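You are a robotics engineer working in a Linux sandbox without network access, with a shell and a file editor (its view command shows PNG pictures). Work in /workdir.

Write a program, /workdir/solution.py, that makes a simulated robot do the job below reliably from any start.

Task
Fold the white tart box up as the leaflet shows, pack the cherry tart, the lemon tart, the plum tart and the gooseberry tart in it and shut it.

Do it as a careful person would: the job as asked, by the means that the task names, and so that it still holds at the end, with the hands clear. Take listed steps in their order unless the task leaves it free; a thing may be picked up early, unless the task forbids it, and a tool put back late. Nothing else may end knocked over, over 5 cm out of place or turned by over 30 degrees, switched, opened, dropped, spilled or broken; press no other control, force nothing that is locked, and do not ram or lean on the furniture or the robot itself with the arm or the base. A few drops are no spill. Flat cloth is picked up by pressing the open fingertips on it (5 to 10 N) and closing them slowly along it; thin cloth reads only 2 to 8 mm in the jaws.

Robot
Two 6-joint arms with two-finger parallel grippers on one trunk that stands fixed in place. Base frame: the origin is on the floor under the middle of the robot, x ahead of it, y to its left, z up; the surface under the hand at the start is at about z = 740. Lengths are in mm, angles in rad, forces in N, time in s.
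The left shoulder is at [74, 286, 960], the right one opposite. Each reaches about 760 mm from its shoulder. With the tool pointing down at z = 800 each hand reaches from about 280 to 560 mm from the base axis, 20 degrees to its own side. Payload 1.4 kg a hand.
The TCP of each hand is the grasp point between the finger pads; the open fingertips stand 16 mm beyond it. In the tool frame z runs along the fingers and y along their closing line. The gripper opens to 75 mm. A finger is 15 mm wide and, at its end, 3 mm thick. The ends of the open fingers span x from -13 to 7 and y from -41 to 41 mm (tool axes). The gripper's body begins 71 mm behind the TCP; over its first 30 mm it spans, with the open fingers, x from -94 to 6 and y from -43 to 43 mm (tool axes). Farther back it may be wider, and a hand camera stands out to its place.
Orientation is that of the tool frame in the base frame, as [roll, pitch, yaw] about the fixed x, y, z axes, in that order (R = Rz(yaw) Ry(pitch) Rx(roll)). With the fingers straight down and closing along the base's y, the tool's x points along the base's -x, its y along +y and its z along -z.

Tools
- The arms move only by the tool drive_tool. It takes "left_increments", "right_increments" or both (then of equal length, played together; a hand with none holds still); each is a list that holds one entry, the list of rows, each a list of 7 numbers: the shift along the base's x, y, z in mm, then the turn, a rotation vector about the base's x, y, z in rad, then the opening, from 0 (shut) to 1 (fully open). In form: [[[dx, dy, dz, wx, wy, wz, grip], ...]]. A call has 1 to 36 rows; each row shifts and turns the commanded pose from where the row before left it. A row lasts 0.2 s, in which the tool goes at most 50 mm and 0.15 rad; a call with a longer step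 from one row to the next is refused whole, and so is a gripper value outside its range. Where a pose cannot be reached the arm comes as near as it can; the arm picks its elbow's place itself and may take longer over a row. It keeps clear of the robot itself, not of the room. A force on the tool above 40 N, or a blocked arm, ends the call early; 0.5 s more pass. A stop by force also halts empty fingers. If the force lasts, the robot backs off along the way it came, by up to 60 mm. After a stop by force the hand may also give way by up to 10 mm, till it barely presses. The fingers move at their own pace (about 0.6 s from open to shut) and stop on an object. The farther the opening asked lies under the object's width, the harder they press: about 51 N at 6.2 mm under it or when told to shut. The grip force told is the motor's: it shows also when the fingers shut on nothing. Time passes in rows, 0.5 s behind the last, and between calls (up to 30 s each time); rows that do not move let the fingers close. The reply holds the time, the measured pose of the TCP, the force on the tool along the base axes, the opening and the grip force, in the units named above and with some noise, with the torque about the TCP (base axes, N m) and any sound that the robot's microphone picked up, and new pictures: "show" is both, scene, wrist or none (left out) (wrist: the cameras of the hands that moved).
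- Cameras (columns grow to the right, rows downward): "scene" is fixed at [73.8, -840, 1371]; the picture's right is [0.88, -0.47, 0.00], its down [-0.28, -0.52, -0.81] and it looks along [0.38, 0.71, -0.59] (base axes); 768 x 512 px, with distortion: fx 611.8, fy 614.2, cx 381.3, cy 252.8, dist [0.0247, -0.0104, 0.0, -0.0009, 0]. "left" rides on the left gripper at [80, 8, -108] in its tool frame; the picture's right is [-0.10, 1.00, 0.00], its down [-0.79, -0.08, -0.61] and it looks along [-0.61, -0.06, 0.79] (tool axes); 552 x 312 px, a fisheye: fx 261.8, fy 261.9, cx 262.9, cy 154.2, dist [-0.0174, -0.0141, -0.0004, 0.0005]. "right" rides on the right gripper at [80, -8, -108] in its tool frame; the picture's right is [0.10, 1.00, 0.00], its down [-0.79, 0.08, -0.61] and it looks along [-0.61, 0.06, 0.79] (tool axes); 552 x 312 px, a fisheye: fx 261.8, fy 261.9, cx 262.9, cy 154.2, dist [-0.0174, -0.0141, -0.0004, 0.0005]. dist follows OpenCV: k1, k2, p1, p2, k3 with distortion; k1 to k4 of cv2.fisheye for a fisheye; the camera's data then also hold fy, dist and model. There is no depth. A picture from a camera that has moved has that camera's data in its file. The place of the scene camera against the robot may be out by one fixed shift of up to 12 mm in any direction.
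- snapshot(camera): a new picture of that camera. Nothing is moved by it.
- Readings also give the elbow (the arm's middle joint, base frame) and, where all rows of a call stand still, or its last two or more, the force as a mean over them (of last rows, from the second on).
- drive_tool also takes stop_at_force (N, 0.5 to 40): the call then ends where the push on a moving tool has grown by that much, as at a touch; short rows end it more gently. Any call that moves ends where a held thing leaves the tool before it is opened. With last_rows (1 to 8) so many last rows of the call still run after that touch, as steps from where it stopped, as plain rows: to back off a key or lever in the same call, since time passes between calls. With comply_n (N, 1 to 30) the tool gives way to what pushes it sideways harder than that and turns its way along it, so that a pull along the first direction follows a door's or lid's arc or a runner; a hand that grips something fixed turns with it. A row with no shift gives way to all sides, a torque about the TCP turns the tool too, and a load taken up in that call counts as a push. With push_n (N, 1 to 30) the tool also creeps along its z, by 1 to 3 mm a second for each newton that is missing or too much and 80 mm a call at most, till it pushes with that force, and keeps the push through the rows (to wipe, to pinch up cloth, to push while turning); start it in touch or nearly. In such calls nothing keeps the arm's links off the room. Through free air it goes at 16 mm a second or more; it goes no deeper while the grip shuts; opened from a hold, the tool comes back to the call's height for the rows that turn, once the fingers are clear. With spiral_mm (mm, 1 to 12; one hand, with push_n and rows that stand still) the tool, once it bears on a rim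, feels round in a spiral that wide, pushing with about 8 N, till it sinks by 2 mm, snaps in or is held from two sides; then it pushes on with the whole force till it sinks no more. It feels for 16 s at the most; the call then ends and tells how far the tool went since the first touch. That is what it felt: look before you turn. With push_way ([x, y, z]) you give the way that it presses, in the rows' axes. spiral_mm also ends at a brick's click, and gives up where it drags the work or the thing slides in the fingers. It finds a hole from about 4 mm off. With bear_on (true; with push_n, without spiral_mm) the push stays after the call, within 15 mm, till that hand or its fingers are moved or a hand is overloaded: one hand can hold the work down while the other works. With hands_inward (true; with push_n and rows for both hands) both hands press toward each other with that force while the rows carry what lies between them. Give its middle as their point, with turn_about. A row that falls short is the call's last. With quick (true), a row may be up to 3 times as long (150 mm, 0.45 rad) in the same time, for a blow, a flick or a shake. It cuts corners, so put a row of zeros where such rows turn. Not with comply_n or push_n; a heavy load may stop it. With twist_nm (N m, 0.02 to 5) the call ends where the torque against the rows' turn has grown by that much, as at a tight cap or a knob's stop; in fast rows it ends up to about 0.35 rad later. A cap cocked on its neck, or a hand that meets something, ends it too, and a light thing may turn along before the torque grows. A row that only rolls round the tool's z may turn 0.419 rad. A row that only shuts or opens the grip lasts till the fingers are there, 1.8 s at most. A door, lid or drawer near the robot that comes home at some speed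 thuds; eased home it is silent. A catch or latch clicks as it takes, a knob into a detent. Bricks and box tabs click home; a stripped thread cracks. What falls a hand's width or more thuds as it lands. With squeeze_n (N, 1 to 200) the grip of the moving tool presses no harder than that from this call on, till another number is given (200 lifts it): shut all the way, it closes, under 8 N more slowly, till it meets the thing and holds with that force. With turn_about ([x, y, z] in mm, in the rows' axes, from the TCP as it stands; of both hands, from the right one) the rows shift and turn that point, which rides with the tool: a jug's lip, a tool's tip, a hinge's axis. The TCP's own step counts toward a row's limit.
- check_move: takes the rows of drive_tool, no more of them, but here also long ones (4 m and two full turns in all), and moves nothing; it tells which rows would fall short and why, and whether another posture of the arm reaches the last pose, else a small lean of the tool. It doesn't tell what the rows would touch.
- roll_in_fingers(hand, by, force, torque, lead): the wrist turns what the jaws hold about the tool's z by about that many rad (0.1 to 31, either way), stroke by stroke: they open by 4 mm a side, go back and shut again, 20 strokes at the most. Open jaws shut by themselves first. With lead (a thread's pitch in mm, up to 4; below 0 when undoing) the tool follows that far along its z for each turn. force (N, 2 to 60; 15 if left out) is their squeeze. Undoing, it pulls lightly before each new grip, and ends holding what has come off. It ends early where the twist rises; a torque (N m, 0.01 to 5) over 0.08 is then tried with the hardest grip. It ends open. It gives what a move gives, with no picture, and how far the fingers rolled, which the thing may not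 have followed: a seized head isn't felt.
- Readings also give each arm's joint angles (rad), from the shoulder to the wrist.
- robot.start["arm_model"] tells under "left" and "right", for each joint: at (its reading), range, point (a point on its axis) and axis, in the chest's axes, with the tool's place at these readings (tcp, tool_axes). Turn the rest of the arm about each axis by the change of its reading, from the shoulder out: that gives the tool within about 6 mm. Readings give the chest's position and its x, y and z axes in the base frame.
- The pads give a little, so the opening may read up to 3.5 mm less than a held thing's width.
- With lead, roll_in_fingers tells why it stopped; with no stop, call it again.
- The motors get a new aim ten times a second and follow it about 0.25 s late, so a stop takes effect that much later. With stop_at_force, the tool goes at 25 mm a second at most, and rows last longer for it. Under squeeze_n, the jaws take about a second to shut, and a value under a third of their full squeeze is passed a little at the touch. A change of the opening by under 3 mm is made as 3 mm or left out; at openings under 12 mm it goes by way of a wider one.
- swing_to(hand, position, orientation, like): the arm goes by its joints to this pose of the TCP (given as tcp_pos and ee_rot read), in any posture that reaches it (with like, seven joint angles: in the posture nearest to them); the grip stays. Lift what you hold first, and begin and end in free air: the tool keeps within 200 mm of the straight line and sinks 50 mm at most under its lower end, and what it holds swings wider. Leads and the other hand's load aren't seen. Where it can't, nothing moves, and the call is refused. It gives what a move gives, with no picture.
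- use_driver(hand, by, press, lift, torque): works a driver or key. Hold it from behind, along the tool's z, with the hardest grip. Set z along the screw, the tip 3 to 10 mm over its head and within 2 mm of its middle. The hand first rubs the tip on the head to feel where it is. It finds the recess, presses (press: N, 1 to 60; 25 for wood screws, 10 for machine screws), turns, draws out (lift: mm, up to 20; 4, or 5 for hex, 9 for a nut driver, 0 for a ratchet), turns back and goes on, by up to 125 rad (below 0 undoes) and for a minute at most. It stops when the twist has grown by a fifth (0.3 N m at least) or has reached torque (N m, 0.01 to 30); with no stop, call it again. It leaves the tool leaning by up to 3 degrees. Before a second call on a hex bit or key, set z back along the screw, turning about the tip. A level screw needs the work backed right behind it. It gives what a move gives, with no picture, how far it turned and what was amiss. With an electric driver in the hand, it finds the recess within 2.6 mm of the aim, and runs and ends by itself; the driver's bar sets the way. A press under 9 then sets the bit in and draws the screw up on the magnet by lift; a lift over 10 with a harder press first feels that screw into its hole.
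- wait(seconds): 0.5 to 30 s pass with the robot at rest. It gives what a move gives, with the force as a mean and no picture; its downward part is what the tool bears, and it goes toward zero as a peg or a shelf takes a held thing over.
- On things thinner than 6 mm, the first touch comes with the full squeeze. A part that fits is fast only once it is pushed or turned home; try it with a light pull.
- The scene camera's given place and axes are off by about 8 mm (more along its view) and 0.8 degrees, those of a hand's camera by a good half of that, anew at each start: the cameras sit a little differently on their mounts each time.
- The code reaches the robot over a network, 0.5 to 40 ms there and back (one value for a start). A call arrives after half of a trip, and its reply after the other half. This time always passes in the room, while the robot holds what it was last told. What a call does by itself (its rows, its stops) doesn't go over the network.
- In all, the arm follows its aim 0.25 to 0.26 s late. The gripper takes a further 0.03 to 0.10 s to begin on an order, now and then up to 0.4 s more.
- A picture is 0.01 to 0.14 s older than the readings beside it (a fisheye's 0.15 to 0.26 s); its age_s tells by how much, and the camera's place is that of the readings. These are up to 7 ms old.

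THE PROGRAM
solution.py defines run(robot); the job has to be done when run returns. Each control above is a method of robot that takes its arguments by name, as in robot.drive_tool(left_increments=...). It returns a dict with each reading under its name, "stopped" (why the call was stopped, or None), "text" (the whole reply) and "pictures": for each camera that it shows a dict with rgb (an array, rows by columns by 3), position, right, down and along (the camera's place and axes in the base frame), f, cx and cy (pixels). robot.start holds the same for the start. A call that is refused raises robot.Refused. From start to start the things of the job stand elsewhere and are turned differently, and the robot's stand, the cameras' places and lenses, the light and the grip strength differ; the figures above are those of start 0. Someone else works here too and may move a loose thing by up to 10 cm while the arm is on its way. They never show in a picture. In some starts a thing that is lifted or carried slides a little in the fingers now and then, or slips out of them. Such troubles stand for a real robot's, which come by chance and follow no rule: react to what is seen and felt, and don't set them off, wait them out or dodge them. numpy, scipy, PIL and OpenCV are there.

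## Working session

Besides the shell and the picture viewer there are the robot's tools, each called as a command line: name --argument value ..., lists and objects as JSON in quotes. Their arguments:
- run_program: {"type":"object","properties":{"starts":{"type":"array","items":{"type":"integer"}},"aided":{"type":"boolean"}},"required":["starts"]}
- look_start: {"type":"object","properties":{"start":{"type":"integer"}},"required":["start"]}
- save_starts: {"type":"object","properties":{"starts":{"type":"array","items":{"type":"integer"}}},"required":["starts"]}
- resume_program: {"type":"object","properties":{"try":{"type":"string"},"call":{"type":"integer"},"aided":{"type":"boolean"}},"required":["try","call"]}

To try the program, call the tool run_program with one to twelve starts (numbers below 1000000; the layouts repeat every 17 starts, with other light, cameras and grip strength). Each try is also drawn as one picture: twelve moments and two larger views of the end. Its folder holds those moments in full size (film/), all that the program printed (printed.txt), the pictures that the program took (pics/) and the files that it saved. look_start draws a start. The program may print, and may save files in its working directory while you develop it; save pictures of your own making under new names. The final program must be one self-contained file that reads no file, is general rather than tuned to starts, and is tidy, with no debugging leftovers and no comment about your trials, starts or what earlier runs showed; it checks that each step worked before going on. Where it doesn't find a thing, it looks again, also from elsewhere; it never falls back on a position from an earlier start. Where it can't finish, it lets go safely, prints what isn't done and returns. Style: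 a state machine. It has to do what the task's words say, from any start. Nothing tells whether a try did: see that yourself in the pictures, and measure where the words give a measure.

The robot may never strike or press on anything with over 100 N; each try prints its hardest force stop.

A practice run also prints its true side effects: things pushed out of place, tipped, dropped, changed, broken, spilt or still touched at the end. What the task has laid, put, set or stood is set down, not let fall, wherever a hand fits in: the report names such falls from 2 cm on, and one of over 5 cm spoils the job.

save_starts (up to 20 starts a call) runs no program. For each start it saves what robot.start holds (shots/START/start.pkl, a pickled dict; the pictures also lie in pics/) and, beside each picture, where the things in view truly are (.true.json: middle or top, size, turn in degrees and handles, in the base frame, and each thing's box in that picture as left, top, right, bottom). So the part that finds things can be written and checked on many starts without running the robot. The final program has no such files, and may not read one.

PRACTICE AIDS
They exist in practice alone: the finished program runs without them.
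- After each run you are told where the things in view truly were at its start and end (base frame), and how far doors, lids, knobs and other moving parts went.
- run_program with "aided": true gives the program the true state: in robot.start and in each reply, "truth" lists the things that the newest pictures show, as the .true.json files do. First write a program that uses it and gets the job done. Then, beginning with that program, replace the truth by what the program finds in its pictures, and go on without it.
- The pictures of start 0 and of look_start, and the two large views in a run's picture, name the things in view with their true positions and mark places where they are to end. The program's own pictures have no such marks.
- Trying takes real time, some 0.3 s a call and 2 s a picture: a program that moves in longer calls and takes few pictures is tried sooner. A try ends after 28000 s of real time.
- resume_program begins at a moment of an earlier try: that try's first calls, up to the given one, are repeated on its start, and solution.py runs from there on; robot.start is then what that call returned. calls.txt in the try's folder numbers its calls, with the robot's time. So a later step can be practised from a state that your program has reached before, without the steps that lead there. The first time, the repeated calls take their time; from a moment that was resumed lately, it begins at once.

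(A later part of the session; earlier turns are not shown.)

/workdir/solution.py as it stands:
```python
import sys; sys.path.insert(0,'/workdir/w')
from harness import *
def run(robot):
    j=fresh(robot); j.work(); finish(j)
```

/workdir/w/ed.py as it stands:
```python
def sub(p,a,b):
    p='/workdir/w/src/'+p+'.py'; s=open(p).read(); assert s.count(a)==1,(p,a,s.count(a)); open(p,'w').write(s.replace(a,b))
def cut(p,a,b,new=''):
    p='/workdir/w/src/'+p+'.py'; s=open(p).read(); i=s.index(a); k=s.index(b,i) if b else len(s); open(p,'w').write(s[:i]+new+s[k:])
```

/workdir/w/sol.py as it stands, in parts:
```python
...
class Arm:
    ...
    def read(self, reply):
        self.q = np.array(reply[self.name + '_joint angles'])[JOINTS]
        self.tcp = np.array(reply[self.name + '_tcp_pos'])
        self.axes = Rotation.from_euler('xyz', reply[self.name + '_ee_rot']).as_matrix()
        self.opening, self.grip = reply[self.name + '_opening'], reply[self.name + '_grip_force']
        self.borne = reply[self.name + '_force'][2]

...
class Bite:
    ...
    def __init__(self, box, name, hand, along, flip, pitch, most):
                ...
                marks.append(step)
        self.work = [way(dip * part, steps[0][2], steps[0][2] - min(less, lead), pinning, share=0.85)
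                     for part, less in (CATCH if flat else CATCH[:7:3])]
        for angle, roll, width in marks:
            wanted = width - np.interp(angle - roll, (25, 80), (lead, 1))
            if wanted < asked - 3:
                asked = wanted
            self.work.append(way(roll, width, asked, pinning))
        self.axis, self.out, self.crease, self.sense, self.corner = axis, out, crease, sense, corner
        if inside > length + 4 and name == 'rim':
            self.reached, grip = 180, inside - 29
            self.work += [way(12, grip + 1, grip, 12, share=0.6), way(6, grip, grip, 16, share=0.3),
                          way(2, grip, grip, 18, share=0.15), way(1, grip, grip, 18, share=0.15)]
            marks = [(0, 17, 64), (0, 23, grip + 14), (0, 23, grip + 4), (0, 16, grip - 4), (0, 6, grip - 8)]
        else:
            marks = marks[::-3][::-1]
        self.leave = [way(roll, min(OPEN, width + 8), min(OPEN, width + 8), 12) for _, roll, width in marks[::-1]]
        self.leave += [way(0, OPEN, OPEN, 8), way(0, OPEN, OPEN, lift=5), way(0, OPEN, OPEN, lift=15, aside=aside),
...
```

```bash
cd /workdir/w; sed -n 260,520p src/d_plan.py; cat build.py
```

```text
        least, weight = (42, 4.5) if wall == 'front' else (85, 1.8)

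        def way(raised, bent, opening, out=0.0, pull=0.0):
            spot = along * np.abs(panel.axis) + panel.hinge * np.abs(panel.out) + (panel.length - 20 + out) * panel.out
            at, R = box.placed(name, spot, {wall: raised, name: bent})
            normal = box.placed(wall, spot, {wall: raised})[1][:, 2]
            R = R @ turn(panel.axis, -90) @ ori(90 * abs(panel.out[0]), pitch + pivot * raised / high)
            return Way(at, R, opening, pull * normal, np.zeros(3))

        self.rest, last = rest_angle(high), min(bent, 1.45 * least + 5)
        self.hover, self.near = way(first, bent, OPEN, 65), way(first, bent, 34)
        self.take = [way(first, bent, 0)] * 6
        self.work = [way(first + (high - first) * k, bent + (least - bent) * k, 0, pull=weight * min(1, 3 * k))
                     for k in np.linspace(0, 1, 8)[1:]]
        self.leave = [way(raised, (last + least) / 2, 0) for raised in ((high + self.rest) / 2, self.rest - 5)]
        self.leave += [way(self.rest - 5, last, *step) for step in [(34, 0)] * LETTING_GO + [(34, 45), (OPEN, 65)]]

    def ways(self):
        return [self.hover, self.near] + self.work[::-3] + self.leave[-1:]


def lifts(box, wall):
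    if wall == 'front':
        yield [Lift(box, wall, 'inner', 'left', u, pitch, 0, 62) for u in (0, -14, 14) for pitch in (5, 18, -10)]
    else:
        for high in (80, 66, 54):
            yield [Lift(box, wall, name, 'right', -232, pitch, end - pitch, high)
                   for name in ('near wing', 'far wing') for pitch in (5, 20) for end in (35, 52)]


class WallRoll:
    """One finger pushes the front wall upright, the other rolls the inner wall over the ears.

    The jaws then hold both walls together while the palm presses the tabs down into their slots.
    """
    touched = ('front', 'rim', 'inner', 'near front ear', 'far front ear', 'near side', 'far side')

    def __init__(self, box, hand, u, pitch):
        self.hand, self.variant = hand, (hand, u, pitch)
        crease = PANELS['front'].hinge[1]

        def way(inward, z, opening, lean, push=(0, 0), pitch=pitch):
            tip = vec(7 if pitch > 0 else -10, -(opening / 2 + 1.5), 16)
            return Way(box.at(u, crease - inward, z), box.R @ turn(X, -lean) @ ori(0, pitch), opening,
                       box.R @ vec(0, -push[0], push[1]), tip)

        def behind(front, lean, push):
            return way(46.5 * cos(lean) - 48 * cos(front) - 2, 46.5 * sin(lean) + 48 * sin(front), 45, lean, push)

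        front, tilt = box['front'], box['front'] + box['rim'] + box['inner'] - 90
        over = lambda a, off=42: way(off * sin(a) - 58 * cos(front), off * cos(a) + 1.5 + 58 * sin(front), 45, 42)
        self.hover, self.near = over(tilt - 14, 95)._replace(opening=OPEN), over(tilt - 22)
        self.stand = [over(a) for a in np.linspace(tilt, 45, 3)]
        self.stand += [behind(a, np.interp(a, (60, 88), (42, 33)), np.interp(a, (front, 65), (0, 4.5)) * vec(sin(a), cos(a)))
                       for a in np.linspace(front + 8, 88, 5)]
        self.stand += [way(39, 58, 43, 18, (3.5, -5))]
        self.roll = [way(38, 49, 41, 12, (3, -10)), way(33, 40, 35, 10, (2, -14)), way(27, 32, 28, 6, (1, -14)),
                     way(18, 26, 19, 2, (0, -8))]
        self.pinch = [way(9.5, 24, 9.5, 0, (0, -4))._replace(opening=0)] * 8
        tilted = by_point(way(9.5, 30, 9.5, 0, pitch=-28)._replace(opening=0), PALM)
        press = lambda force, opening: Way(tilted.at * (1, 1, 0) + (TABLE + 55) * Z, tilted.R, opening, -force * Z, PALM)
        self.tilt = [tilted, press(10, 0), press(21, 0)]
        self.press = 3 * [press(*step) for step in ((27, 0), (28, 9.6), (30, 13), (30, 0), (6, 0))]
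        self.leave = [tilted._replace(opening=opening) for opening in [13] + [30] * LETTING_GO]
        self.leave += [way(20, 72, 31, 0, pitch=-15), way(42, 110, OPEN, 0)]
        if tilt > 42:
            low = behind(front - 14, 42, (0, 0))
            self.near, self.stand[:3] = low._replace(at=low.at - 25 * low.R[:, 2]), [low]
            self.hover = low._replace(at=low.at - 60 * low.R[:, 2] + 25 * Z, opening=OPEN)
        if front > 80:
            self.hover, self.near, self.stand, self.roll = self.leave[-1], self.leave[-2], [], []

    def ways(self):
        return [self.hover, self.near] + self.stand[::2] + self.roll[::2] + self.pinch[:1] + self.press[2:3] + self.leave[-2:]


def wall_rolls(box):
    yield [WallRoll(box, 'left', -50, pitch) for pitch in (-5, 5, -15)]


class Stop:
    """Two fingertips stand against the front wall, so that the carton cannot slide away."""
    touched = ('front', 'rim', 'inner', 'near front ear', 'far front ear')

    def __init__(self, box, hand, yaw, pitch, roll):
        self.hand, self.variant = hand, (hand, yaw, pitch, roll)
        R = box.R @ turn(Y, roll) @ ori(yaw, pitch)
        way = lambda v, z: Way(box.at(0, v, z), R, 50, point=vec(7 if pitch < 0 else -13, 0, 16))
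        self.hover, self.near, self.press = way(118, 95)._replace(opening=OPEN), way(104, 38), way(90, 38)
        self.leave = [self.near, way(150, 60), way(160, 130)]

    def ways(self):
        return [self.hover, self.press, self.leave[-1]]


def stops(box, hand):
    return [Stop(box, hand, yaw, pitch, roll) for yaw, pitch in ((90, -25), (90, -35), (90, -15)) for roll in (0, -8)]


class LidPush:
    """A fingertip pushes the lid from behind: first to stand the back wall up, later to bring the lid over.

    For that the jaws are open, and the rear finger ends against the back wall.
    """
    touched = ('back', 'lid', 'flap', 'near wing', 'far wing')

    def __init__(self, box, shutting, hand, pitch):
        self.hand, self.variant = hand, (hand, pitch)
        opening = OPEN * shutting

        def way(back, lid, along, lean, off=0.0, push=0.0):
            at, R = box.placed('lid', vec(0, -135.8 - along, -1.5 - off), {'back': back, 'lid': lid})
            return Way(at, box.R @ turn(X, lean) @ ori(0, pitch), opening, push * R[:, 2], vec(0, opening / 2 + 2, 16))

        back, lid = box['back'], box['lid']
        if shutting:
            self.hover, self.near = way(back, lid, 175, 40, 45), way(back, lid, 100, 45, 25)
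            self.work = [way(back + (90 - back) * k, max(lid, 28 * k), 90 - 36 * k, 45 - 3 * k, 8 - 8 * k, 2 * k)
                         for k in np.linspace(0, 1, 5)]
            self.work += [way(*step, 0, 2.5) for step in ((90, 42, 55, 42), (90, 52, 60, 40), (89, 59, 63, 39))
                          if step[1] > lid]
            self.home = way(88, 65, 67, 39.5, 0, 2)
            self.leave = [self.home._replace(at=self.home.at + box.R @ vec(0, -25, up), force=0 * Z) for up in (15, 90)]
        else:
            self.near = way(back, lid, 178, 35, 25)
            self.hover = self.near._replace(at=self.near.at + box.R @ vec(0, -15, 70))
            self.work = [way(back + 4, lid, 152, 35, 14)] + [
                way(a, lid + 15 * k, 150 - 35 * k, 35, 14 - 14 * k, 1.5)
                for a, k in zip(np.linspace(back + 14, 88, 5), np.linspace(0, 1, 5))]
            self.home = way(91, 34, 85, 30, 0, 3)
            self.leave = [way(90, 25, 100, 33), way(70, 20, 125, 38), way(42, 15, 150, 42, 10), way(42, 15, 200, 35, 30)]

    def ways(self):
        return [self.hover, self.near] + self.work[::2] + [self.home, self.leave[-1]]


def lid_pushes(box, shutting):
    yield [LidPush(box, shutting, 'right', pitch) for pitch in (5, 20, -10)]


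class Tuck:
    """One finger brings the lid down while the other bends the flap in behind the front wall."""
    touched = tuple(PANELS)

    def __init__(self, box, hand, pitch):
        self.hand, self.variant = hand, (hand, pitch)
        flap = min(box['flap'], 85)

        def way(lid, flap, lever, down=0.0, inward=0.0, off=0.0):
            folds = {'back': 88, 'lid': lid, 'flap': flap}
            upper = box.placed('lid', vec(0, -271, -1.5 - off), folds)[0]
            lower = box.placed('flap', vec(0, -298.8 - lever, -1.5 - off), folds)[0]
            _, v, z = (upper - lower) @ box.R
            R = box.R @ turn(X, -np.degrees(np.arctan2(z, -v))) @ ori(0, pitch)
            return Way((upper + lower) / 2, R, min(np.hypot(v, z), OPEN), box.R @ vec(0, -inward, -down),
                       vec(7 if pitch > 0 else -10, 0, 16))

        self.near = way(62, flap, 44, off=10)._replace(opening=OPEN)
        self.hover = self.near._replace(at=self.near.at + box.R @ vec(0, 10, 30))
        self.work = [way(68, flap + 3, 37, 1), way(69, (flap + 110) / 2, 33, 1.5, 1.5), way(70, 110, 28, 1.5, 3.5),
                     way(76, 108, 26, 2, 3.5), way(80, 102, 25, 3, 3)]
        self.work.append(way(85, 96, 16, 2, 1))
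        last = way(83, 92, 18, off=3)
        self.leave = [last._replace(at=last.at + box.R @ vec(0, v, z)) for v, z in ((0, 0), (6, 12), (20, 60))]

    def ways(self):
        return [self.hover] + self.work[::2] + self.leave[-1:]


def tucks(box):
    yield [Tuck(box, 'left', pitch) for pitch in (5, 18, -10)]


class LidPress:
    """Shut fingertips press the lid home."""
    touched = tuple(PANELS)

    def __init__(self, box, hand, yaw, pitch):
        self.hand, self.variant = hand, (hand, yaw, pitch)
        way = lambda z, press=0: Way(box.at(0, 55, z), box.R @ ori(yaw, pitch), 0, -press * Z, vec(7, 0, 16))
        self.hover, self.near = way(150)._replace(opening=OPEN), way(90)
        self.work = [way(72, 3), way(62, 4), way(55, 4)]
        self.leave = [way(56), way(75), way(110), self.hover]

    def ways(self):
        return [self.hover, self.work[-1]]


def lid_presses(box):
    yield [LidPress(box, 'left', yaw, pitch) for yaw in (0, -35) for pitch in (5, 20)]


GRIP, PAD = vec(-3, 0, 0), vec(-3, 0, 8)
SLOTS = [vec(u, v, CARD) for v in (-38, 26) for u in (33, -33)]


class Grasp:
    """The jaws stand on both sides of a tart's rim, to take it or to set it down.

    A hand that points back at the robot comes and goes along its fingers, which keeps it off the robot's stand.
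    """
    touched = ()

    def __init__(self, foot, name, hand, yaw, pitch, opening, grip=GRIP):
        self.foot, self.tart, self.hand, self.variant = foot, name, hand, (name, hand, yaw, pitch, opening)
        R = ori(yaw, pitch)
        rise = Z if pitch > -20 else R[:, 2] / R[2, 2]
        way = lambda up, back=0: Way(foot + TART_HEIGHT * Z + up * rise - back * R[:, 2], R, opening, point=grip)
        boxed = opening < OPEN
        self.hover, self.near, self.down = way(50 + 20 * boxed, 50), way(36 + 37 * boxed), way(0)

    def ways(self):
        return [self.hover, self.near, blend(self.near, self.down, 0.7), self.down]


class Flip(Grasp):
    """A tart that lies face down is turned onto its edge, from where it tips onto its base under the hand."""

    def __init__(self, foot, name, hand, yaw, pitch, opening):
        super().__init__(foot, name, hand, yaw, pitch, opening, PAD + 6.5 * Z @ ori(yaw, pitch))
        way = lambda pitch, up: Way(foot + up * Z, ori(yaw, pitch), 66, point=PAD)
        self.tip, self.on_edge, self.leave = [way(pitch, 42), way(5, 42), way(54, 42)], way(54, 26), way(54, 80)
        self.landing = foot - 42 * turn(Z, yaw) @ X

    def ways(self):
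        return super().ways() + self.tip + [self.on_edge, self.leave]


class Route:
    """A hand that holds a tart goes straight from corner to corner."""
    touched = ()

    def __init__(self, hand, corners):
        self.hand, self.corners = hand, corners
        self.legs = [(a, b, between(a, b, 20, 0.15)) for a, b in itertools.pairwise(corners)]
        self.length = sum(count for _, _, count in self.legs)

    def line(self):
        return np.vstack([np.linspace(a.at, b.at, count + 1) for a, b, count in self.legs])

    def ways(self):
        return [blend(a, b, k / count)._replace(opening=OPEN) for a, b, count in self.legs for k in range(count + 1)]


def grasps(foot, name, arm, pitch, opening, headings=(0, -25, 25, -50, 50, -90, 90)):
    """Grasps whose heading is told from the line between the arm's root and the tart."""
    x, y, _ = foot - arm.root
    return [Grasp(foot, name, arm.name, np.degrees(np.arctan2(y, x)) + heading, pitch, opening) for heading in headings]


def boxed_grasps(box, foot, name, arm, pitch):
    return [Grasp(foot, name, arm.name, box.yaw + yaw + more, pitch, 64) for yaw in (45, -45, 135, -135)
            for more in (0, -15, 15)]


def flips(foot, name):
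    return [Flip(foot, name, hand, yaw, -35, OPEN) for hand in HANDS for yaw in range(-130, 131, 20)]
import glob,os
src=''.join(open(f).read() for f in sorted(glob.glob('/workdir/w/src/*.py')))
if not os.path.exists('/workdir/w/sol.py') or open('/workdir/w/sol.py').read()!=src:
    open('/workdir/w/sol.py.%d'%os.getpid(),'w').write(src); os.replace('/workdir/w/sol.py.%d'%os.getpid(),'/workdir/w/sol.py')
```

```bash
cd /workdir/w; python build.py; cp sol.py ../solution.py; python -m pyflakes ../solution.py 2>/dev/null | head; python - <<'E'
import ast,re
s=open('/workdir/solution.py').read(); t=ast.parse(s)
names=[n.name for n in ast.walk(t) if isinstance(n,(ast.FunctionDef,ast.ClassDef))]+[x.id for n in t.body if isinstance(n,ast.Assign) for tg in n.targets for x in ast.walk(tg) if isinstance(x,ast.Name)]
print([n for n in set(names) if len(re.findall(r'\b%s\b'%n,s))<2])
attrs=set(re.findall(r'self\.(\w+)',s)); print([a for a in attrs if len(re.findall(r'\.%s\b'%a,s))<2 and a not in names])
print(max(len(l) for l in s.split('\n')), len(s.split('\n')), 'truth' in s, 'open(' in s)
E
```

```text
['run', '__getitem__']
['corner', 'sense']
127 2395 False False
```

```bash
cd /workdir/w; grep -n "plan\.\(axis\|out\|crease\|sense\|corner\)\|bite\.\(axis\|out\|crease\)" src/*.py harness.py dry2.py; python - <<'E'
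from ed import *
sub('d_plan',"        self.axis, self.out, self.crease, self.sense, self.corner = axis, out, crease, sense, corner\n","")
E
python build.py
python - <<'E'
import ast,re
s=open('/workdir/w/sol.py').read(); t=ast.parse(s)
# attributes that are stored but never loaded
st={n.attr for n in ast.walk(t) if isinstance(n,ast.Attribute) and isinstance(n.ctx,ast.Store)}
ld={n.attr for n in ast.walk(t) if isinstance(n,ast.Attribute) and isinstance(n.ctx,ast.Load)}
print('attrs',st-ld)
for f in ast.walk(t):
    if isinstance(f,ast.FunctionDef):
        S={n.id for n in ast.walk(f) if isinstance(n,ast.Name) and isinstance(n.ctx,ast.Store)}|{a.arg for a in f.args.args}
        L={n.id for n in ast.walk(f) if isinstance(n,ast.Name) and isinstance(n.ctx,ast.Load)}
        u=S-L-{'_','self'}
        if u: print(f.name,u)
G={x.id for n in t.body if isinstance(n,ast.Assign) for tg in n.targets for x in ast.walk(tg) if isinstance(x,ast.Name)}
L={n.id for n in ast.walk(t) if isinstance(n,ast.Name) and isinstance(n.ctx,ast.Load)}
print('globals',G-L)
E
```

```text
attrs {'__doc__'}
search {'row'}
globals set()
```

```bash
cd /workdir/w; python build.py; cp sol.py ../solution.py; cp -r src src_old14; python -c "import ast;ast.parse(open('/workdir/solution.py').read())"
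```

```text
(no output)
```

run_program --starts '[300,301,302,303,304,305,306,307,308,309,310,311]'

```text
start 300: the program ran to its end; ended at 302 s after 202 calls; force stops 0; side effects: none; picture: runs/130_start300/film.png
truly, at the start (base frame, mm): white tart box middle [456.0, 37.0, 741.0], turned -177.0 degrees; cherry tart middle [392.0, 442.0, 750.0], turned 79.0 degrees; white tart box inside top [456.0, 35.0, 743.0], turned -177.0 degrees; lemon tart middle [623.0, 300.0, 750.0], turned -90.0 degrees; plum tart middle [535.0, -404.0, 750.0], turned -133.0 degrees; gooseberry tart middle [393.0, -406.0, 750.0], turned 123.0 degrees; white tart box right back ear middle [355.0, -81.0, 741.0], turned to 0.0 degrees (shut 90.0, open 0.0); white tart box right front ear middle [343.0, 143.0, 741.0], turned to -0.0 degrees (shut 90.0, open 0.0); white tart box right lid wing middle [372.0, -191.0, 741.0], turned to 0.0 degrees (shut 90.0, open 0.0); white tart box right side middle [349.0, 31.0, 741.0], turned to 0.0 degrees (shut 90.0, open 0.0); white tart box back wall middle [462.0, -75.0, 741.0], turned to -0.0 degrees (shut 90.0, open 0.0); white tart box front wall middle [450.0, 149.0, 741.0], turned to -0.0 degrees (shut 90.0, open 0.0); white tart box lid middle [468.0, -182.0, 741.0], turned to 0.0 degrees (shut 90.0, open 0.0); white tart box wall top middle [449.0, 178.0, 741.0], turned to -0.0 degrees (shut 90.0, open 0.0); white tart box inner wall middle [447.0, 206.0, 741.0], turned to -0.0 degrees (shut 90.0, open 0.0); white tart box lid flap middle [474.0, -284.0, 741.0], turned to 0.0 degrees (shut 90.0, open 0.0)
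truly, at the end (base frame, mm): white tart box middle [393.0, -5.0, 742.0], turned -177.0 degrees; cherry tart middle [392.0, 442.0, 750.0], turned 79.0 degrees; white tart box inside top [393.0, -7.0, 743.0], turned -177.0 degrees; lemon tart middle [623.0, 300.0, 750.0], turned -90.0 degrees; plum tart middle [535.0, -404.0, 750.0], turned -133.0 degrees; gooseberry tart middle [393.0, -406.0, 750.0], turned 123.0 degrees; white tart box lid flap middle [409.0, -327.0, 742.0], turned to 0.0 degrees (shut 90.0, open 0.0); white tart box right lid wing middle [307.0, -232.0, 742.0], turned to 0.0 degrees (shut 90.0, open 0.0); white tart box lid middle [403.0, -224.0, 741.0], turned to 0.0 degrees (shut 90.0, open 0.0); white tart box inner wall middle [384.0, 164.0, 742.0], turned to -0.0 degrees (shut 90.0, open 0.0); white tart box right back ear middle [302.0, -122.0, 762.0], turned to 0.0 degrees (shut 90.0, open 0.0); white tart box right front ear middle [291.0, 102.0, 762.0], turned to 0.0 degrees (shut 90.0, open 0.0); white tart box wall top middle [386.0, 136.0, 742.0], turned to -0.0 degrees (shut 90.0, open 0.0); white tart box left lid wing middle [500.0, -223.0, 742.0], turned to 0.2 degrees (shut 90.0, open 0.0); white tart box front wall middle [387.0, 107.0, 742.0], turned to 0.1 degrees (shut 90.0, open 0.0); white tart box back wall middle [398.0, -117.0, 741.0], turned to -0.0 degrees (shut 90.0, open 0.0)
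truly, parts that move: white tart box right back ear turns from 90 (shut) to 0 (open) degrees: 0 at the start, 0 to 0 on the way, 0 at the end; white tart box right front ear turns from 90 (shut) to 0 (open) degrees: -0 at the start, -0 to -0 on the way, 0 at the end; white tart box right lid wing turns from 90 (shut) to 0 (open) degrees: 0 at the start, 0 to 0 on the way, 0 at the end; white tart box right side turns from 90 (shut) to 0 (open) degrees: 0 at the start, 0 to 102.7 on the way, 54.6 at the end; white tart box back wall turns from 90 (shut) to 0 (open) degrees: -0 at the start, -0.3 to 0.1 on the way, -0 at the end; white tart box front wall turns from 90 (shut) to 0 (open) degrees: -0 at the start, -0 to 0.4 on the way, 0.1 at the end; white tart box lid turns from 90 (shut) to 0 (open) degrees: 0 at the start, 0 to 0 on the way, 0 at the end; white tart box wall top turns from 90 (shut) to 0 (open) degrees: -0 at the start, -0 to -0 on the way, -0 at the end
Stopped: could not bring the carton within reach. Not done: raise the far side, raise the near side, fold in the far back ear, fold in the far front ear, fold in the near back ear, fold in the near front ear, crease the inner wall, raise the front wall, lock the front wall, fold the far wing, fold the near wing, fold the flap, crease the back wall, raise the lid, pack the tarts, shut the lid.

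start 301: the program ran to its end; ended at 1912 s after 922 calls; force stops 0; side effects: none; picture: runs/130_start301/film.png
truly, at the start (base frame, mm): white tart box middle [521.0, 157.0, 741.0], turned -160.0 degrees; cherry tart middle [340.0, 308.0, 750.0], turned -178.0 degrees; white tart box inside top [521.0, 156.0, 743.0], turned -160.0 degrees; lemon tart middle [546.0, 456.0, 750.0], turned 28.0 degrees; plum tart middle [461.0, -209.0, 750.0], turned -110.0 degrees; gooseberry tart middle [603.0, -246.0, 750.0], turned -129.0 degrees; white tart box right front ear middle [381.0, 225.0, 741.0], turned to -0.0 degrees (shut 90.0, open 0.0); white tart box inner wall middle [462.0, 316.0, 741.0], turned to -0.0 degrees (shut 90.0, open 0.0); white tart box wall top middle [472.0, 289.0, 741.0], turned to -0.0 degrees (shut 90.0, open 0.0); white tart box front wall middle [482.0, 262.0, 741.0], turned to -0.0 degrees (shut 90.0, open 0.0); white tart box right side middle [420.0, 120.0, 741.0], turned to -0.0 degrees (shut 90.0, open 0.0); white tart box left front ear middle [582.0, 300.0, 741.0], turned to -0.0 degrees (shut 90.0, open 0.0); white tart box left side middle [621.0, 194.0, 741.0], turned to -0.0 degrees (shut 90.0, open 0.0); white tart box right back ear middle [459.0, 15.0, 741.0], turned to 0.0 degrees (shut 90.0, open 0.0); white tart box back wall middle [560.0, 52.0, 741.0], turned to -0.0 degrees (shut 90.0, open 0.0); white tart box left back ear middle [660.0, 90.0, 741.0], turned to 0.0 degrees (shut 90.0, open 0.0)
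truly, at the end (base frame, mm): white tart box wall top middle [395.0, 85.0, 793.0], turned to 82.9 degrees (shut 90.0, open 0.0); white tart box right back ear middle [351.0, -85.0, 767.0], turned to 89.6 degrees (shut 90.0, open 0.0); white tart box front wall middle [394.0, 88.0, 767.0], turned to 89.5 degrees (shut 90.0, open 0.0); white tart box inner wall middle [395.0, 81.0, 768.0], turned to 96.2 degrees (shut 90.0, open 0.0); white tart box lid flap middle [395.0, 76.0, 770.0], turned to 86.9 degrees (shut 90.0, open 0.0); white tart box back wall middle [405.0, -86.0, 767.0], turned to 87.6 degrees (shut 90.0, open 0.0); white tart box right lid wing middle [322.0, -7.0, 772.0], turned to 87.9 degrees (shut 90.0, open 0.0); white tart box lid middle [400.0, -6.0, 792.0], turned to 92.8 degrees (shut 90.0, open 0.0); white tart box right side middle [318.0, -3.0, 767.0], turned to 89.3 degrees (shut 90.0, open 0.0)
truly, parts that move: white tart box right front ear turns from 90 (shut) to 0 (open) degrees: -0 at the start, -2.2 to 151.7 on the way, 89.6 at the end; white tart box inner wall turns from 90 (shut) to 0 (open) degrees: -0 at the start, -0 to 147.9 on the way, 96.2 at the end; white tart box wall top turns from 90 (shut) to 0 (open) degrees: -0 at the start, -0.9 to 84.8 on the way, 82.9 at the end; white tart box front wall turns from 90 (shut) to 0 (open) degrees: -0 at the start, -0 to 91.3 on the way, 89.5 at the end; white tart box right side turns from 90 (shut) to 0 (open) degrees: -0 at the start, -0 to 135.5 on the way, 89.3 at the end; white tart box left front ear turns from 90 (shut) to 0 (open) degrees: -0 at the start, -3 to 151.5 on the way, 89.6 at the end; white tart box left side turns from 90 (shut) to 0 (open) degrees: -0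 at the start, -0 to 136 on the way, 89.3 at the end; white tart box right back ear turns from 90 (shut) to 0 (open) degrees: 0 at the start, -2.2 to 152.5 on the way, 89.6 at the end
The box is folded, packed and shut.

start 302: the program ran to its end; ended at 1731 s after 747 calls; force stops 0; side effects: none; picture: runs/130_start302/film.png
truly, at the start (base frame, mm): white tart box middle [366.0, 30.0, 741.0], turned -178.0 degrees; cherry tart middle [486.0, 382.0, 750.0], turned -74.0 degrees; white tart box inside top [366.0, 28.0, 743.0], turned -178.0 degrees; lemon tart middle [306.0, 267.0, 750.0], turned 4.0 degrees; plum tart middle [325.0, -473.0, 750.0], turned -168.0 degrees; gooseberry tart middle [413.0, -368.0, 750.0], turned 69.0 degrees; white tart box front wall middle [362.0, 142.0, 741.0], turned to -0.0 degrees (shut 90.0, open 0.0); white tart box right front ear middle [255.0, 138.0, 741.0], turned to -0.0 degrees (shut 90.0, open 0.0); white tart box wall top middle [361.0, 171.0, 741.0], turned to -0.0 degrees (shut 90.0, open 0.0); white tart box right side middle [259.0, 26.0, 741.0], turned to -0.0 degrees (shut 90.0, open 0.0); white tart box inner wall middle [360.0, 199.0, 741.0], turned to -0.0 degrees (shut 90.0, open 0.0); white tart box right lid wing middle [277.0, -196.0, 741.0], turned to 0.0 degrees (shut 90.0, open 0.0); white tart box right back ear middle [263.0, -86.0, 741.0], turned to 0.0 degrees (shut 90.0, open 0.0); white tart box lid middle [373.0, -190.0, 741.0], turned to 0.0 degrees (shut 90.0, open 0.0); white tart box left front ear middle [469.0, 146.0, 741.0], turned to -0.0 degrees (shut 90.0, open 0.0); white tart box back wall middle [370.0, -83.0, 741.0], turned to -0.0 degrees (shut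 90.0, open 0.0)
truly, at the end (base frame, mm): white tart box middle [368.0, 23.0, 741.0], turned -174.0 degrees; white tart box wall top middle [360.0, 106.0, 793.0], turned to 88.6 degrees (shut 90.0, open 0.0); white tart box front wall middle [360.0, 110.0, 767.0], turned to 89.4 degrees (shut 90.0, open 0.0); white tart box inner wall middle [361.0, 103.0, 768.0], turned to 90.6 degrees (shut 90.0, open 0.0); white tart box lid flap middle [361.0, 98.0, 771.0], turned to 87.1 degrees (shut 90.0, open 0.0); white tart box right back ear middle [324.0, -65.0, 767.0], turned to 89.5 degrees (shut 90.0, open 0.0); white tart box back wall middle [377.0, -64.0, 767.0], turned to 87.5 degrees (shut 90.0, open 0.0); white tart box lid middle [369.0, 16.0, 792.0], turned to 92.5 degrees (shut 90.0, open 0.0); white tart box right side middle [287.0, 15.0, 767.0], turned to 89.3 degrees (shut 90.0, open 0.0); white tart box right lid wing middle [291.0, 12.0, 773.0], turned to 87.8 degrees (shut 90.0, open 0.0)
truly, parts that move: white tart box front wall turns from 90 (shut) to 0 (open) degrees: -0 at the start, -1.4 to 90.6 on the way, 89.4 at the end; white tart box right front ear turns from 90 (shut) to 0 (open) degrees: -0 at the start, -3.2 to 151.5 on the way, 89.6 at the end; white tart box wall top turns from 90 (shut) to 0 (open) degrees: -0 at the start, -0.5 to 90.3 on the way, 88.6 at the end; white tart box right side turns from 90 (shut) to 0 (open) degrees: -0 at the start, -0 to 136.1 on the way, 89.3 at the end; white tart box inner wall turns from 90 (shut) to 0 (open) degrees: -0 at the start, -0 to 133.7 on the way, 90.6 at the end; white tart box right lid wing turns from 90 (shut) to 0 (open) degrees: 0 at the start, 0 to 140.3 on the way,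 87.8 at the end; white tart box right back ear turns from 90 (shut) to 0 (open) degrees: 0 at the start, -3.1 to 151.5 on the way, 89.5 at the end; white tart box lid turns from 90 (shut) to 0 (open) degrees: 0 at the start, -6.4 to 92.5 on the way, 92.5 at the end
The box is folded, packed and shut.

start 303: the program ran to its end; ended at 1928 s after 912 calls; force stops 0; side effects: none; picture: runs/130_start303/film.png
truly, at the start (base frame, mm): white tart box middle [415.0, 48.0, 741.0], turned 170.0 degrees; cherry tart middle [440.0, 441.0, 750.0], turned 147.0 degrees; white tart box inside top [414.0, 47.0, 743.0], turned 170.0 degrees; lemon tart middle [543.0, 373.0, 750.0], turned -117.0 degrees; plum tart middle [332.0, -360.0, 750.0], turned -134.0 degrees; gooseberry tart middle [640.0, -308.0, 750.0], turned 64.0 degrees; white tart box right front ear middle [330.0, 178.0, 741.0], turned to -0.0 degrees (shut 90.0, open 0.0); white tart box wall top middle [440.0, 187.0, 741.0], turned to -0.0 degrees (shut 90.0, open 0.0); white tart box inner wall middle [445.0, 215.0, 741.0], turned to -0.0 degrees (shut 90.0, open 0.0); white tart box front wall middle [435.0, 159.0, 741.0], turned to -0.0 degrees (shut 90.0, open 0.0); white tart box right side middle [309.0, 68.0, 741.0], turned to -0.0 degrees (shut 90.0, open 0.0); white tart box left front ear middle [540.0, 140.0, 741.0], turned to -0.0 degrees (shut 90.0, open 0.0); white tart box lid flap middle [356.0, -268.0, 741.0], turned to 0.0 degrees (shut 90.0, open 0.0); white tart box right back ear middle [289.0, -42.0, 741.0], turned to 0.0 degrees (shut 90.0, open 0.0); white tart box left side middle [520.0, 29.0, 741.0], turned to -0.0 degrees (shut 90.0, open 0.0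); white tart box back wall middle [394.0, -62.0, 741.0], turned to -0.0 degrees (shut 90.0, open 0.0)
truly, at the end (base frame, mm): white tart box middle [384.0, 4.0, 741.0], turned -176.0 degrees; white tart box wall top middle [378.0, 87.0, 793.0], turned to 87.7 degrees (shut 90.0, open 0.0); white tart box right back ear middle [337.0, -83.0, 767.0], turned to 89.5 degrees (shut 90.0, open 0.0); white tart box front wall middle [378.0, 91.0, 767.0], turned to 89.4 degrees (shut 90.0, open 0.0); white tart box back wall middle [390.0, -84.0, 767.0], turned to 87.5 degrees (shut 90.0, open 0.0); white tart box inner wall middle [378.0, 83.0, 768.0], turned to 91.5 degrees (shut 90.0, open 0.0); white tart box lid flap middle [379.0, 79.0, 772.0], turned to 87.3 degrees (shut 90.0, open 0.0); white tart box right lid wing middle [307.0, -5.0, 773.0], turned to 87.8 degrees (shut 90.0, open 0.0); white tart box lid middle [384.0, -3.0, 793.0], turned to 92.3 degrees (shut 90.0, open 0.0); white tart box right side middle [302.0, -2.0, 767.0], turned to 89.2 degrees (shut 90.0, open 0.0)
truly, parts that move: white tart box right front ear turns from 90 (shut) to 0 (open) degrees: -0 at the start, -0.1 to 152 on the way, 89.6 at the end; white tart box wall top turns from 90 (shut) to 0 (open) degrees: -0 at the start, -0.1 to 89.5 on the way, 87.7 at the end; white tart box inner wall turns from 90 (shut) to 0 (open) degrees: -0 at the start, -0 to 137.1 on the way, 91.5 at the end; white tart box front wall turns from 90 (shut) to 0 (open) degrees: -0 at the start, -0 to 91.4 on the way, 89.4 at the end; white tart box right side turns from 90 (shut) to 0 (open) degrees: -0 at the start, -0 to 133 on the way, 89.2 at the end; white tart box left front ear turns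 from 90 (shut) to 0 (open) degrees: -0 at the start, -0 to 151.7 on the way, 89.6 at the end; white tart box lid flap turns from 90 (shut) to 0 (open) degrees: 0 at the start, 0 to 114.4 on the way, 87.3 at the end; white tart box right back ear turns from 90 (shut) to 0 (open) degrees: 0 at the start, 0 to 152.5 on the way, 89.5 at the end
The box is folded, packed and shut.

start 304: the program ran to its end; ended at 1740 s after 802 calls; force stops 0; side effects: none; picture: runs/130_start304/film.png
truly, at the start (base frame, mm): white tart box middle [340.0, 121.0, 741.0], turned 165.0 degrees; cherry tart middle [421.0, 389.0, 750.0], turned 89.0 degrees; white tart box inside top [339.0, 119.0, 743.0], turned 165.0 degrees; lemon tart middle [333.0, 401.0, 750.0], turned 115.0 degrees; plum tart middle [515.0, -316.0, 750.0], turned -91.0 degrees; gooseberry tart middle [324.0, -411.0, 750.0], turned -37.0 degrees; white tart box front wall middle [368.0, 229.0, 741.0], turned to -0.0 degrees (shut 90.0, open 0.0); white tart box wall top middle [375.0, 257.0, 741.0], turned to -0.0 degrees (shut 90.0, open 0.0); white tart box right front ear middle [264.0, 256.0, 741.0], turned to -0.0 degrees (shut 90.0, open 0.0); white tart box inner wall middle [382.0, 285.0, 741.0], turned to -0.0 degrees (shut 90.0, open 0.0); white tart box right side middle [236.0, 148.0, 741.0], turned to -0.0 degrees (shut 90.0, open 0.0); white tart box left front ear middle [472.0, 203.0, 741.0], turned to -0.0 degrees (shut 90.0, open 0.0); white tart box left side middle [444.0, 94.0, 741.0], turned to -0.0 degrees (shut 90.0, open 0.0); white tart box back wall middle [312.0, 12.0, 741.0], turned to -0.0 degrees (shut 90.0, open 0.0); white tart box right back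 ear middle [208.0, 39.0, 741.0], turned to 0.0 degrees (shut 90.0, open 0.0); white tart box left back ear middle [415.0, -14.0, 741.0], turned to 0.0 degrees (shut 90.0, open 0.0)
truly, at the end (base frame, mm): white tart box middle [380.0, 11.0, 741.0], turned -178.0 degrees; white tart box wall top middle [377.0, 94.0, 793.0], turned to 87.0 degrees (shut 90.0, open 0.0); white tart box front wall middle [377.0, 97.0, 767.0], turned to 89.4 degrees (shut 90.0, open 0.0); white tart box inner wall middle [378.0, 90.0, 768.0], turned to 92.2 degrees (shut 90.0, open 0.0); white tart box lid flap middle [378.0, 86.0, 774.0], turned to 87.9 degrees (shut 90.0, open 0.0); white tart box back wall middle [383.0, -77.0, 767.0], turned to 87.5 degrees (shut 90.0, open 0.0); white tart box lid middle [380.0, 4.0, 794.0], turned to 91.7 degrees (shut 90.0, open 0.0); white tart box right side middle [298.0, 8.0, 767.0], turned to 89.2 degrees (shut 90.0, open 0.0); white tart box right lid wing middle [302.0, 5.0, 774.0], turned to 87.8 degrees (shut 90.0, open 0.0)
truly, parts that move: white tart box front wall turns from 90 (shut) to 0 (open) degrees: -0 at the start, -2 to 91.2 on the way, 89.4 at the end; white tart box wall top turns from 90 (shut) to 0 (open) degrees: -0 at the start, -0 to 88.7 on the way, 87 at the end; white tart box right front ear turns from 90 (shut) to 0 (open) degrees: -0 at the start, -4.2 to 151.7 on the way, 89.6 at the end; white tart box inner wall turns from 90 (shut) to 0 (open) degrees: -0 at the start, -0 to 128.6 on the way, 92.2 at the end; white tart box right side turns from 90 (shut) to 0 (open) degrees: -0 at the start, -0 to 136.6 on the way, 89.2 at the end; white tart box left front ear turns from 90 (shut) to 0 (open) degrees: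 -0 at the start, -0.1 to 151.3 on the way, 89.6 at the end; white tart box left side turns from 90 (shut) to 0 (open) degrees: -0 at the start, -0 to 133.8 on the way, 89.2 at the end; white tart box back wall turns from 90 (shut) to 0 (open) degrees: -0 at the start, -1.4 to 90.5 on the way, 87.5 at the end
The box is folded, packed and shut.

start 305: the program ran to its end; ended at 1905 s after 904 calls; force stops 0; side effects: none; picture: runs/130_start305/film.png
truly, at the start (base frame, mm): white tart box middle [396.0, 222.0, 741.0], turned 165.0 degrees; cherry tart middle [536.0, 492.0, 750.0], turned 75.0 degrees; white tart box inside top [395.0, 221.0, 743.0], turned 165.0 degrees; lemon tart middle [289.0, 438.0, 750.0], turned 157.0 degrees; plum tart middle [393.0, -265.0, 750.0], turned 60.0 degrees; gooseberry tart middle [598.0, -164.0, 750.0], turned -82.0 degrees; white tart box right front ear middle [322.0, 359.0, 741.0], turned to -0.0 degrees (shut 90.0, open 0.0); white tart box right side middle [292.0, 251.0, 741.0], turned to -0.0 degrees (shut 90.0, open 0.0); white tart box front wall middle [425.0, 331.0, 741.0], turned to -0.0 degrees (shut 90.0, open 0.0); white tart box wall top middle [433.0, 358.0, 741.0], turned to -0.0 degrees (shut 90.0, open 0.0); white tart box inner wall middle [440.0, 386.0, 741.0], turned to -0.0 degrees (shut 90.0, open 0.0); white tart box right back ear middle [263.0, 143.0, 741.0], turned to 0.0 degrees (shut 90.0, open 0.0); white tart box back wall middle [366.0, 114.0, 741.0], turned to -0.0 degrees (shut 90.0, open 0.0); white tart box left front ear middle [528.0, 303.0, 741.0], turned to -0.0 degrees (shut 90.0, open 0.0); white tart box left side middle [499.0, 194.0, 741.0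], turned to -0.0 degrees (shut 90.0, open 0.0); white tart box lid flap middle [311.0, -88.0, 741.0], turned to 0.0 degrees (shut 90.0, open 0.0)
truly, at the end (base frame, mm): white tart box right back ear middle [345.0, -79.0, 767.0], turned to 89.5 degrees (shut 90.0, open 0.0); white tart box wall top middle [384.0, 92.0, 793.0], turned to 87.6 degrees (shut 90.0, open 0.0); white tart box front wall middle [384.0, 95.0, 767.0], turned to 89.4 degrees (shut 90.0, open 0.0); white tart box back wall middle [399.0, -79.0, 767.0], turned to 87.5 degrees (shut 90.0, open 0.0); white tart box inner wall middle [385.0, 88.0, 768.0], turned to 91.6 degrees (shut 90.0, open 0.0); white tart box lid flap middle [385.0, 84.0, 771.0], turned to 87.1 degrees (shut 90.0, open 0.0); white tart box right lid wing middle [314.0, -2.0, 772.0], turned to 87.9 degrees (shut 90.0, open 0.0); white tart box lid middle [392.0, 1.0, 792.0], turned to 92.6 degrees (shut 90.0, open 0.0); white tart box right side middle [310.0, 2.0, 767.0], turned to 89.3 degrees (shut 90.0, open 0.0)
truly, parts that move: white tart box right front ear turns from 90 (shut) to 0 (open) degrees: -0 at the start, -2.5 to 152.2 on the way, 89.6 at the end; white tart box right side turns from 90 (shut) to 0 (open) degrees: -0 at the start, -0 to 135.7 on the way, 89.3 at the end; white tart box front wall turns from 90 (shut) to 0 (open) degrees: -0 at the start, -0.4 to 90.6 on the way, 89.4 at the end; white tart box wall top turns from 90 (shut) to 0 (open) degrees: -0 at the start, -0.1 to 89.4 on the way, 87.6 at the end; white tart box inner wall turns from 90 (shut) to 0 (open) degrees: -0 at the start, -0 to 131.9 on the way, 91.6 at the end; white tart box right back ear turns from 90 (shut) to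 0 (open) degrees: 0 at the start, -2.5 to 152.1 on the way, 89.5 at the end; white tart box back wall turns from 90 (shut) to 0 (open) degrees: -0 at the start, -0.6 to 90.5 on the way, 87.5 at the end; white tart box left front ear turns from 90 (shut) to 0 (open) degrees: -0 at the start, -5.4 to 151.2 on the way, 89.6 at the end
The box is folded, packed and shut.

start 306: the program ran to its end; ended at 1825 s after 865 calls; force stops 0; side effects: none; picture: runs/130_start306/film.png
truly, at the start (base frame, mm): white tart box middle [400.0, -35.0, 741.0], turned 166.0 degrees; cherry tart middle [277.0, 249.0, 750.0], turned 91.0 degrees; white tart box inside top [400.0, -37.0, 743.0], turned 166.0 degrees; lemon tart middle [389.0, 315.0, 750.0], turned 48.0 degrees; plum tart middle [322.0, -435.0, 750.0], turned 148.0 degrees; gooseberry tart middle [442.0, -520.0, 750.0], turned 14.0 degrees; white tart box right front ear middle [322.0, 99.0, 741.0], turned to -0.0 degrees (shut 90.0, open 0.0); white tart box right side middle [296.0, -10.0, 741.0], turned to -0.0 degrees (shut 90.0, open 0.0); white tart box lid middle [349.0, -248.0, 741.0], turned to 0.0 degrees (shut 90.0, open 0.0); white tart box lid flap middle [325.0, -348.0, 741.0], turned to 0.0 degrees (shut 90.0, open 0.0); white tart box left lid wing middle [442.0, -274.0, 741.0], turned to 0.0 degrees (shut 90.0, open 0.0); white tart box right lid wing middle [254.0, -229.0, 741.0], turned to 0.0 degrees (shut 90.0, open 0.0); white tart box front wall middle [426.0, 74.0, 741.0], turned to -0.0 degrees (shut 90.0, open 0.0); white tart box back wall middle [374.0, -144.0, 741.0], turned to -0.0 degrees (shut 90.0, open 0.0); white tart box wall top middle [433.0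, 102.0, 741.0], turned to -0.0 degrees (shut 90.0, open 0.0); white tart box left back ear middle [478.0, -169.0, 741.0], turned to 0.0 degrees (shut 90.0, open 0.0)
truly, at the end (base frame, mm): white tart box middle [382.0, 3.0, 741.0], turned 178.0 degrees; white tart box wall top middle [385.0, 86.0, 793.0], turned to 83.7 degrees (shut 90.0, open 0.0); white tart box front wall middle [385.0, 90.0, 767.0], turned to 89.5 degrees (shut 90.0, open 0.0); white tart box inner wall middle [385.0, 83.0, 768.0], turned to 95.4 degrees (shut 90.0, open 0.0); white tart box lid flap middle [385.0, 78.0, 772.0], turned to 87.5 degrees (shut 90.0, open 0.0); white tart box back wall middle [379.0, -85.0, 767.0], turned to 87.5 degrees (shut 90.0, open 0.0); white tart box right side middle [300.0, 6.0, 767.0], turned to 89.2 degrees (shut 90.0, open 0.0); white tart box right lid wing middle [304.0, 2.0, 773.0], turned to 88.1 degrees (shut 90.0, open 0.0); white tart box lid middle [382.0, -4.0, 793.0], turned to 92.2 degrees (shut 90.0, open 0.0)
truly, parts that move: white tart box right front ear turns from 90 (shut) to 0 (open) degrees: -0 at the start, -1.6 to 152.5 on the way, 89.6 at the end; white tart box right side turns from 90 (shut) to 0 (open) degrees: -0 at the start, -0 to 135.1 on the way, 89.2 at the end; white tart box lid turns from 90 (shut) to 0 (open) degrees: 0 at the start, -3.5 to 92.2 on the way, 92.2 at the end; white tart box lid flap turns from 90 (shut) to 0 (open) degrees: 0 at the start, 0 to 112.5 on the way, 87.5 at the end; white tart box left lid wing turns from 90 (shut) to 0 (open) degrees: 0 at the start, 0 to 161.2 on the way, 95.8 at the end; white tart box right lid wing turns from 90 (shut) to 0 (open) degrees: 0 at the start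, 0 to 153.2 on the way, 88.1 at the end; white tart box front wall turns from 90 (shut) to 0 (open) degrees: -0 at the start, -0.5 to 90 on the way, 89.5 at the end; white tart box back wall turns from 90 (shut) to 0 (open) degrees: -0 at the start, -1.2 to 90.5 on the way, 87.5 at the end
The box is folded, packed and shut.

start 307: the program ran to its end; ended at 2012 s after 949 calls; force stops 1, the hardest at 40 N; side effects: none; picture: runs/130_start307/film.png
truly, at the start (base frame, mm): white tart box middle [403.0, -16.0, 741.0], turned -144.0 degrees; cherry tart middle [388.0, 229.0, 750.0], turned 53.0 degrees; white tart box inside top [404.0, -17.0, 743.0], turned -144.0 degrees; lemon tart middle [663.0, 286.0, 750.0], turned -63.0 degrees; plum tart middle [396.0, -387.0, 750.0], turned 173.0 degrees; gooseberry tart middle [533.0, -503.0, 750.0], turned -99.0 degrees; white tart box wall top middle [320.0, 98.0, 741.0], turned to -0.0 degrees (shut 90.0, open 0.0); white tart box front wall middle [337.0, 75.0, 741.0], turned to -0.0 degrees (shut 90.0, open 0.0); white tart box inner wall middle [303.0, 121.0, 741.0], turned to -0.0 degrees (shut 90.0, open 0.0); white tart box right back ear middle [382.0, -169.0, 741.0], turned to 0.0 degrees (shut 90.0, open 0.0); white tart box right front ear middle [250.0, 12.0, 741.0], turned to -0.0 degrees (shut 90.0, open 0.0); white tart box left front ear middle [423.0, 138.0, 741.0], turned to -0.0 degrees (shut 90.0, open 0.0); white tart box right side middle [316.0, -79.0, 741.0], turned to -0.0 degrees (shut 90.0, open 0.0); white tart box right lid wing middle [456.0, -253.0, 741.0], turned to 0.0 degrees (shut 90.0, open 0.0); white tart box back wall middle [469.0, -107.0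, 741.0], turned to -0.0 degrees (shut 90.0, open 0.0); white tart box left side middle [489.0, 47.0, 741.0], turned to -0.0 degrees (shut 90.0, open 0.0)
truly, at the end (base frame, mm): white tart box wall top middle [381.0, 98.0, 793.0], turned to 81.9 degrees (shut 90.0, open 0.0); white tart box front wall middle [381.0, 101.0, 767.0], turned to 89.5 degrees (shut 90.0, open 0.0); white tart box inner wall middle [381.0, 94.0, 768.0], turned to 97.2 degrees (shut 90.0, open 0.0); white tart box lid flap middle [381.0, 90.0, 770.0], turned to 86.8 degrees (shut 90.0, open 0.0); white tart box right back ear middle [337.0, -72.0, 767.0], turned to 89.7 degrees (shut 90.0, open 0.0); white tart box back wall middle [391.0, -73.0, 767.0], turned to 87.6 degrees (shut 90.0, open 0.0); white tart box right side middle [304.0, 10.0, 767.0], turned to 89.3 degrees (shut 90.0, open 0.0); white tart box lid middle [386.0, 7.0, 792.0], turned to 92.9 degrees (shut 90.0, open 0.0); white tart box right lid wing middle [308.0, 6.0, 772.0], turned to 88.5 degrees (shut 90.0, open 0.0)
truly, parts that move: white tart box wall top turns from 90 (shut) to 0 (open) degrees: -0 at the start, -0.1 to 119.6 on the way, 81.9 at the end; white tart box front wall turns from 90 (shut) to 0 (open) degrees: -0 at the start, -0 to 89.9 on the way, 89.5 at the end; white tart box inner wall turns from 90 (shut) to 0 (open) degrees: -0 at the start, -0 to 109 on the way, 97.2 at the end; white tart box right back ear turns from 90 (shut) to 0 (open) degrees: 0 at the start, -0.5 to 151.1 on the way, 89.7 at the end; white tart box right front ear turns from 90 (shut) to 0 (open) degrees: -0 at the start, -0 to 152.4 on the way, 89.6 at the end; white tart box left front ear turns from 90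 (shut) to 0 (open) degrees: -0 at the start, -4.1 to 151.7 on the way, 89.6 at the end; white tart box right side turns from 90 (shut) to 0 (open) degrees: -0 at the start, -0 to 130.1 on the way, 89.3 at the end; white tart box right lid wing turns from 90 (shut) to 0 (open) degrees: 0 at the start, 0 to 153.8 on the way, 88.5 at the end
The box is folded, packed and shut.

start 308: the program ran to its end; ended at 1974 s after 901 calls; force stops 0; side effects: none; picture: runs/130_start308/film.png
truly, at the start (base frame, mm): white tart box middle [396.0, 153.0, 741.0], turned -174.0 degrees; cherry tart middle [506.0, 485.0, 750.0], turned 120.0 degrees; white tart box inside top [396.0, 152.0, 743.0], turned -174.0 degrees; lemon tart middle [518.0, 394.0, 750.0], turned -88.0 degrees; plum tart middle [449.0, -249.0, 750.0], turned -151.0 degrees; gooseberry tart middle [342.0, -296.0, 750.0], turned -133.0 degrees; white tart box right back ear middle [301.0, 31.0, 741.0], turned to 0.0 degrees (shut 90.0, open 0.0); white tart box right front ear middle [278.0, 255.0, 741.0], turned to -0.0 degrees (shut 90.0, open 0.0); white tart box right lid wing middle [322.0, -78.0, 741.0], turned to 0.0 degrees (shut 90.0, open 0.0); white tart box front wall middle [384.0, 265.0, 741.0], turned to -0.0 degrees (shut 90.0, open 0.0); white tart box right side middle [289.0, 143.0, 741.0], turned to -0.0 degrees (shut 90.0, open 0.0); white tart box wall top middle [381.0, 294.0, 741.0], turned to -0.0 degrees (shut 90.0, open 0.0); white tart box inner wall middle [379.0, 322.0, 741.0], turned to -0.0 degrees (shut 90.0, open 0.0); white tart box back wall middle [407.0, 42.0, 741.0], turned to -0.0 degrees (shut 90.0, open 0.0); white tart box lid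 middle [418.0, -65.0, 741.0], turned to 0.0 degrees (shut 90.0, open 0.0); white tart box left front ear middle [491.0, 276.0, 741.0], turned to -0.0 degrees (shut 90.0, open 0.0)
truly, at the end (base frame, mm): white tart box middle [376.0, 2.0, 741.0], turned -180.0 degrees; white tart box wall top middle [376.0, 86.0, 793.0], turned to 87.4 degrees (shut 90.0, open 0.0); white tart box right back ear middle [323.0, -81.0, 767.0], turned to 89.5 degrees (shut 90.0, open 0.0); white tart box front wall middle [376.0, 89.0, 767.0], turned to 89.4 degrees (shut 90.0, open 0.0); white tart box back wall middle [377.0, -86.0, 767.0], turned to 87.5 degrees (shut 90.0, open 0.0); white tart box inner wall middle [376.0, 82.0, 768.0], turned to 91.8 degrees (shut 90.0, open 0.0); white tart box lid flap middle [376.0, 77.0, 771.0], turned to 87.2 degrees (shut 90.0, open 0.0); white tart box lid middle [376.0, -5.0, 792.0], turned to 92.5 degrees (shut 90.0, open 0.0); white tart box right side middle [295.0, 2.0, 767.0], turned to 89.3 degrees (shut 90.0, open 0.0); white tart box right lid wing middle [299.0, -2.0, 773.0], turned to 87.8 degrees (shut 90.0, open 0.0)
truly, parts that move: white tart box right back ear turns from 90 (shut) to 0 (open) degrees: 0 at the start, 0 to 151.4 on the way, 89.5 at the end; white tart box right front ear turns from 90 (shut) to 0 (open) degrees: -0 at the start, -0 to 152.1 on the way, 89.6 at the end; white tart box right lid wing turns from 90 (shut) to 0 (open) degrees: 0 at the start, 0 to 151 on the way, 87.8 at the end; white tart box front wall turns from 90 (shut) to 0 (open) degrees: -0 at the start, -0.7 to 90.6 on the way, 89.4 at the end; white tart box right side turns from 90 (shut) to 0 (open) degrees: -0 at the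 start, -0 to 134.1 on the way, 89.3 at the end; white tart box wall top turns from 90 (shut) to 0 (open) degrees: -0 at the start, -0.1 to 89.2 on the way, 87.4 at the end; white tart box inner wall turns from 90 (shut) to 0 (open) degrees: -0 at the start, -0 to 130.9 on the way, 91.8 at the end; white tart box back wall turns from 90 (shut) to 0 (open) degrees: -0 at the start, -0.1 to 90.5 on the way, 87.5 at the end
The box is folded, packed and shut.

start 309: the program ran to its end; ended at 1964 s after 954 calls; force stops 0; side effects: none; picture: runs/130_start309/film.png
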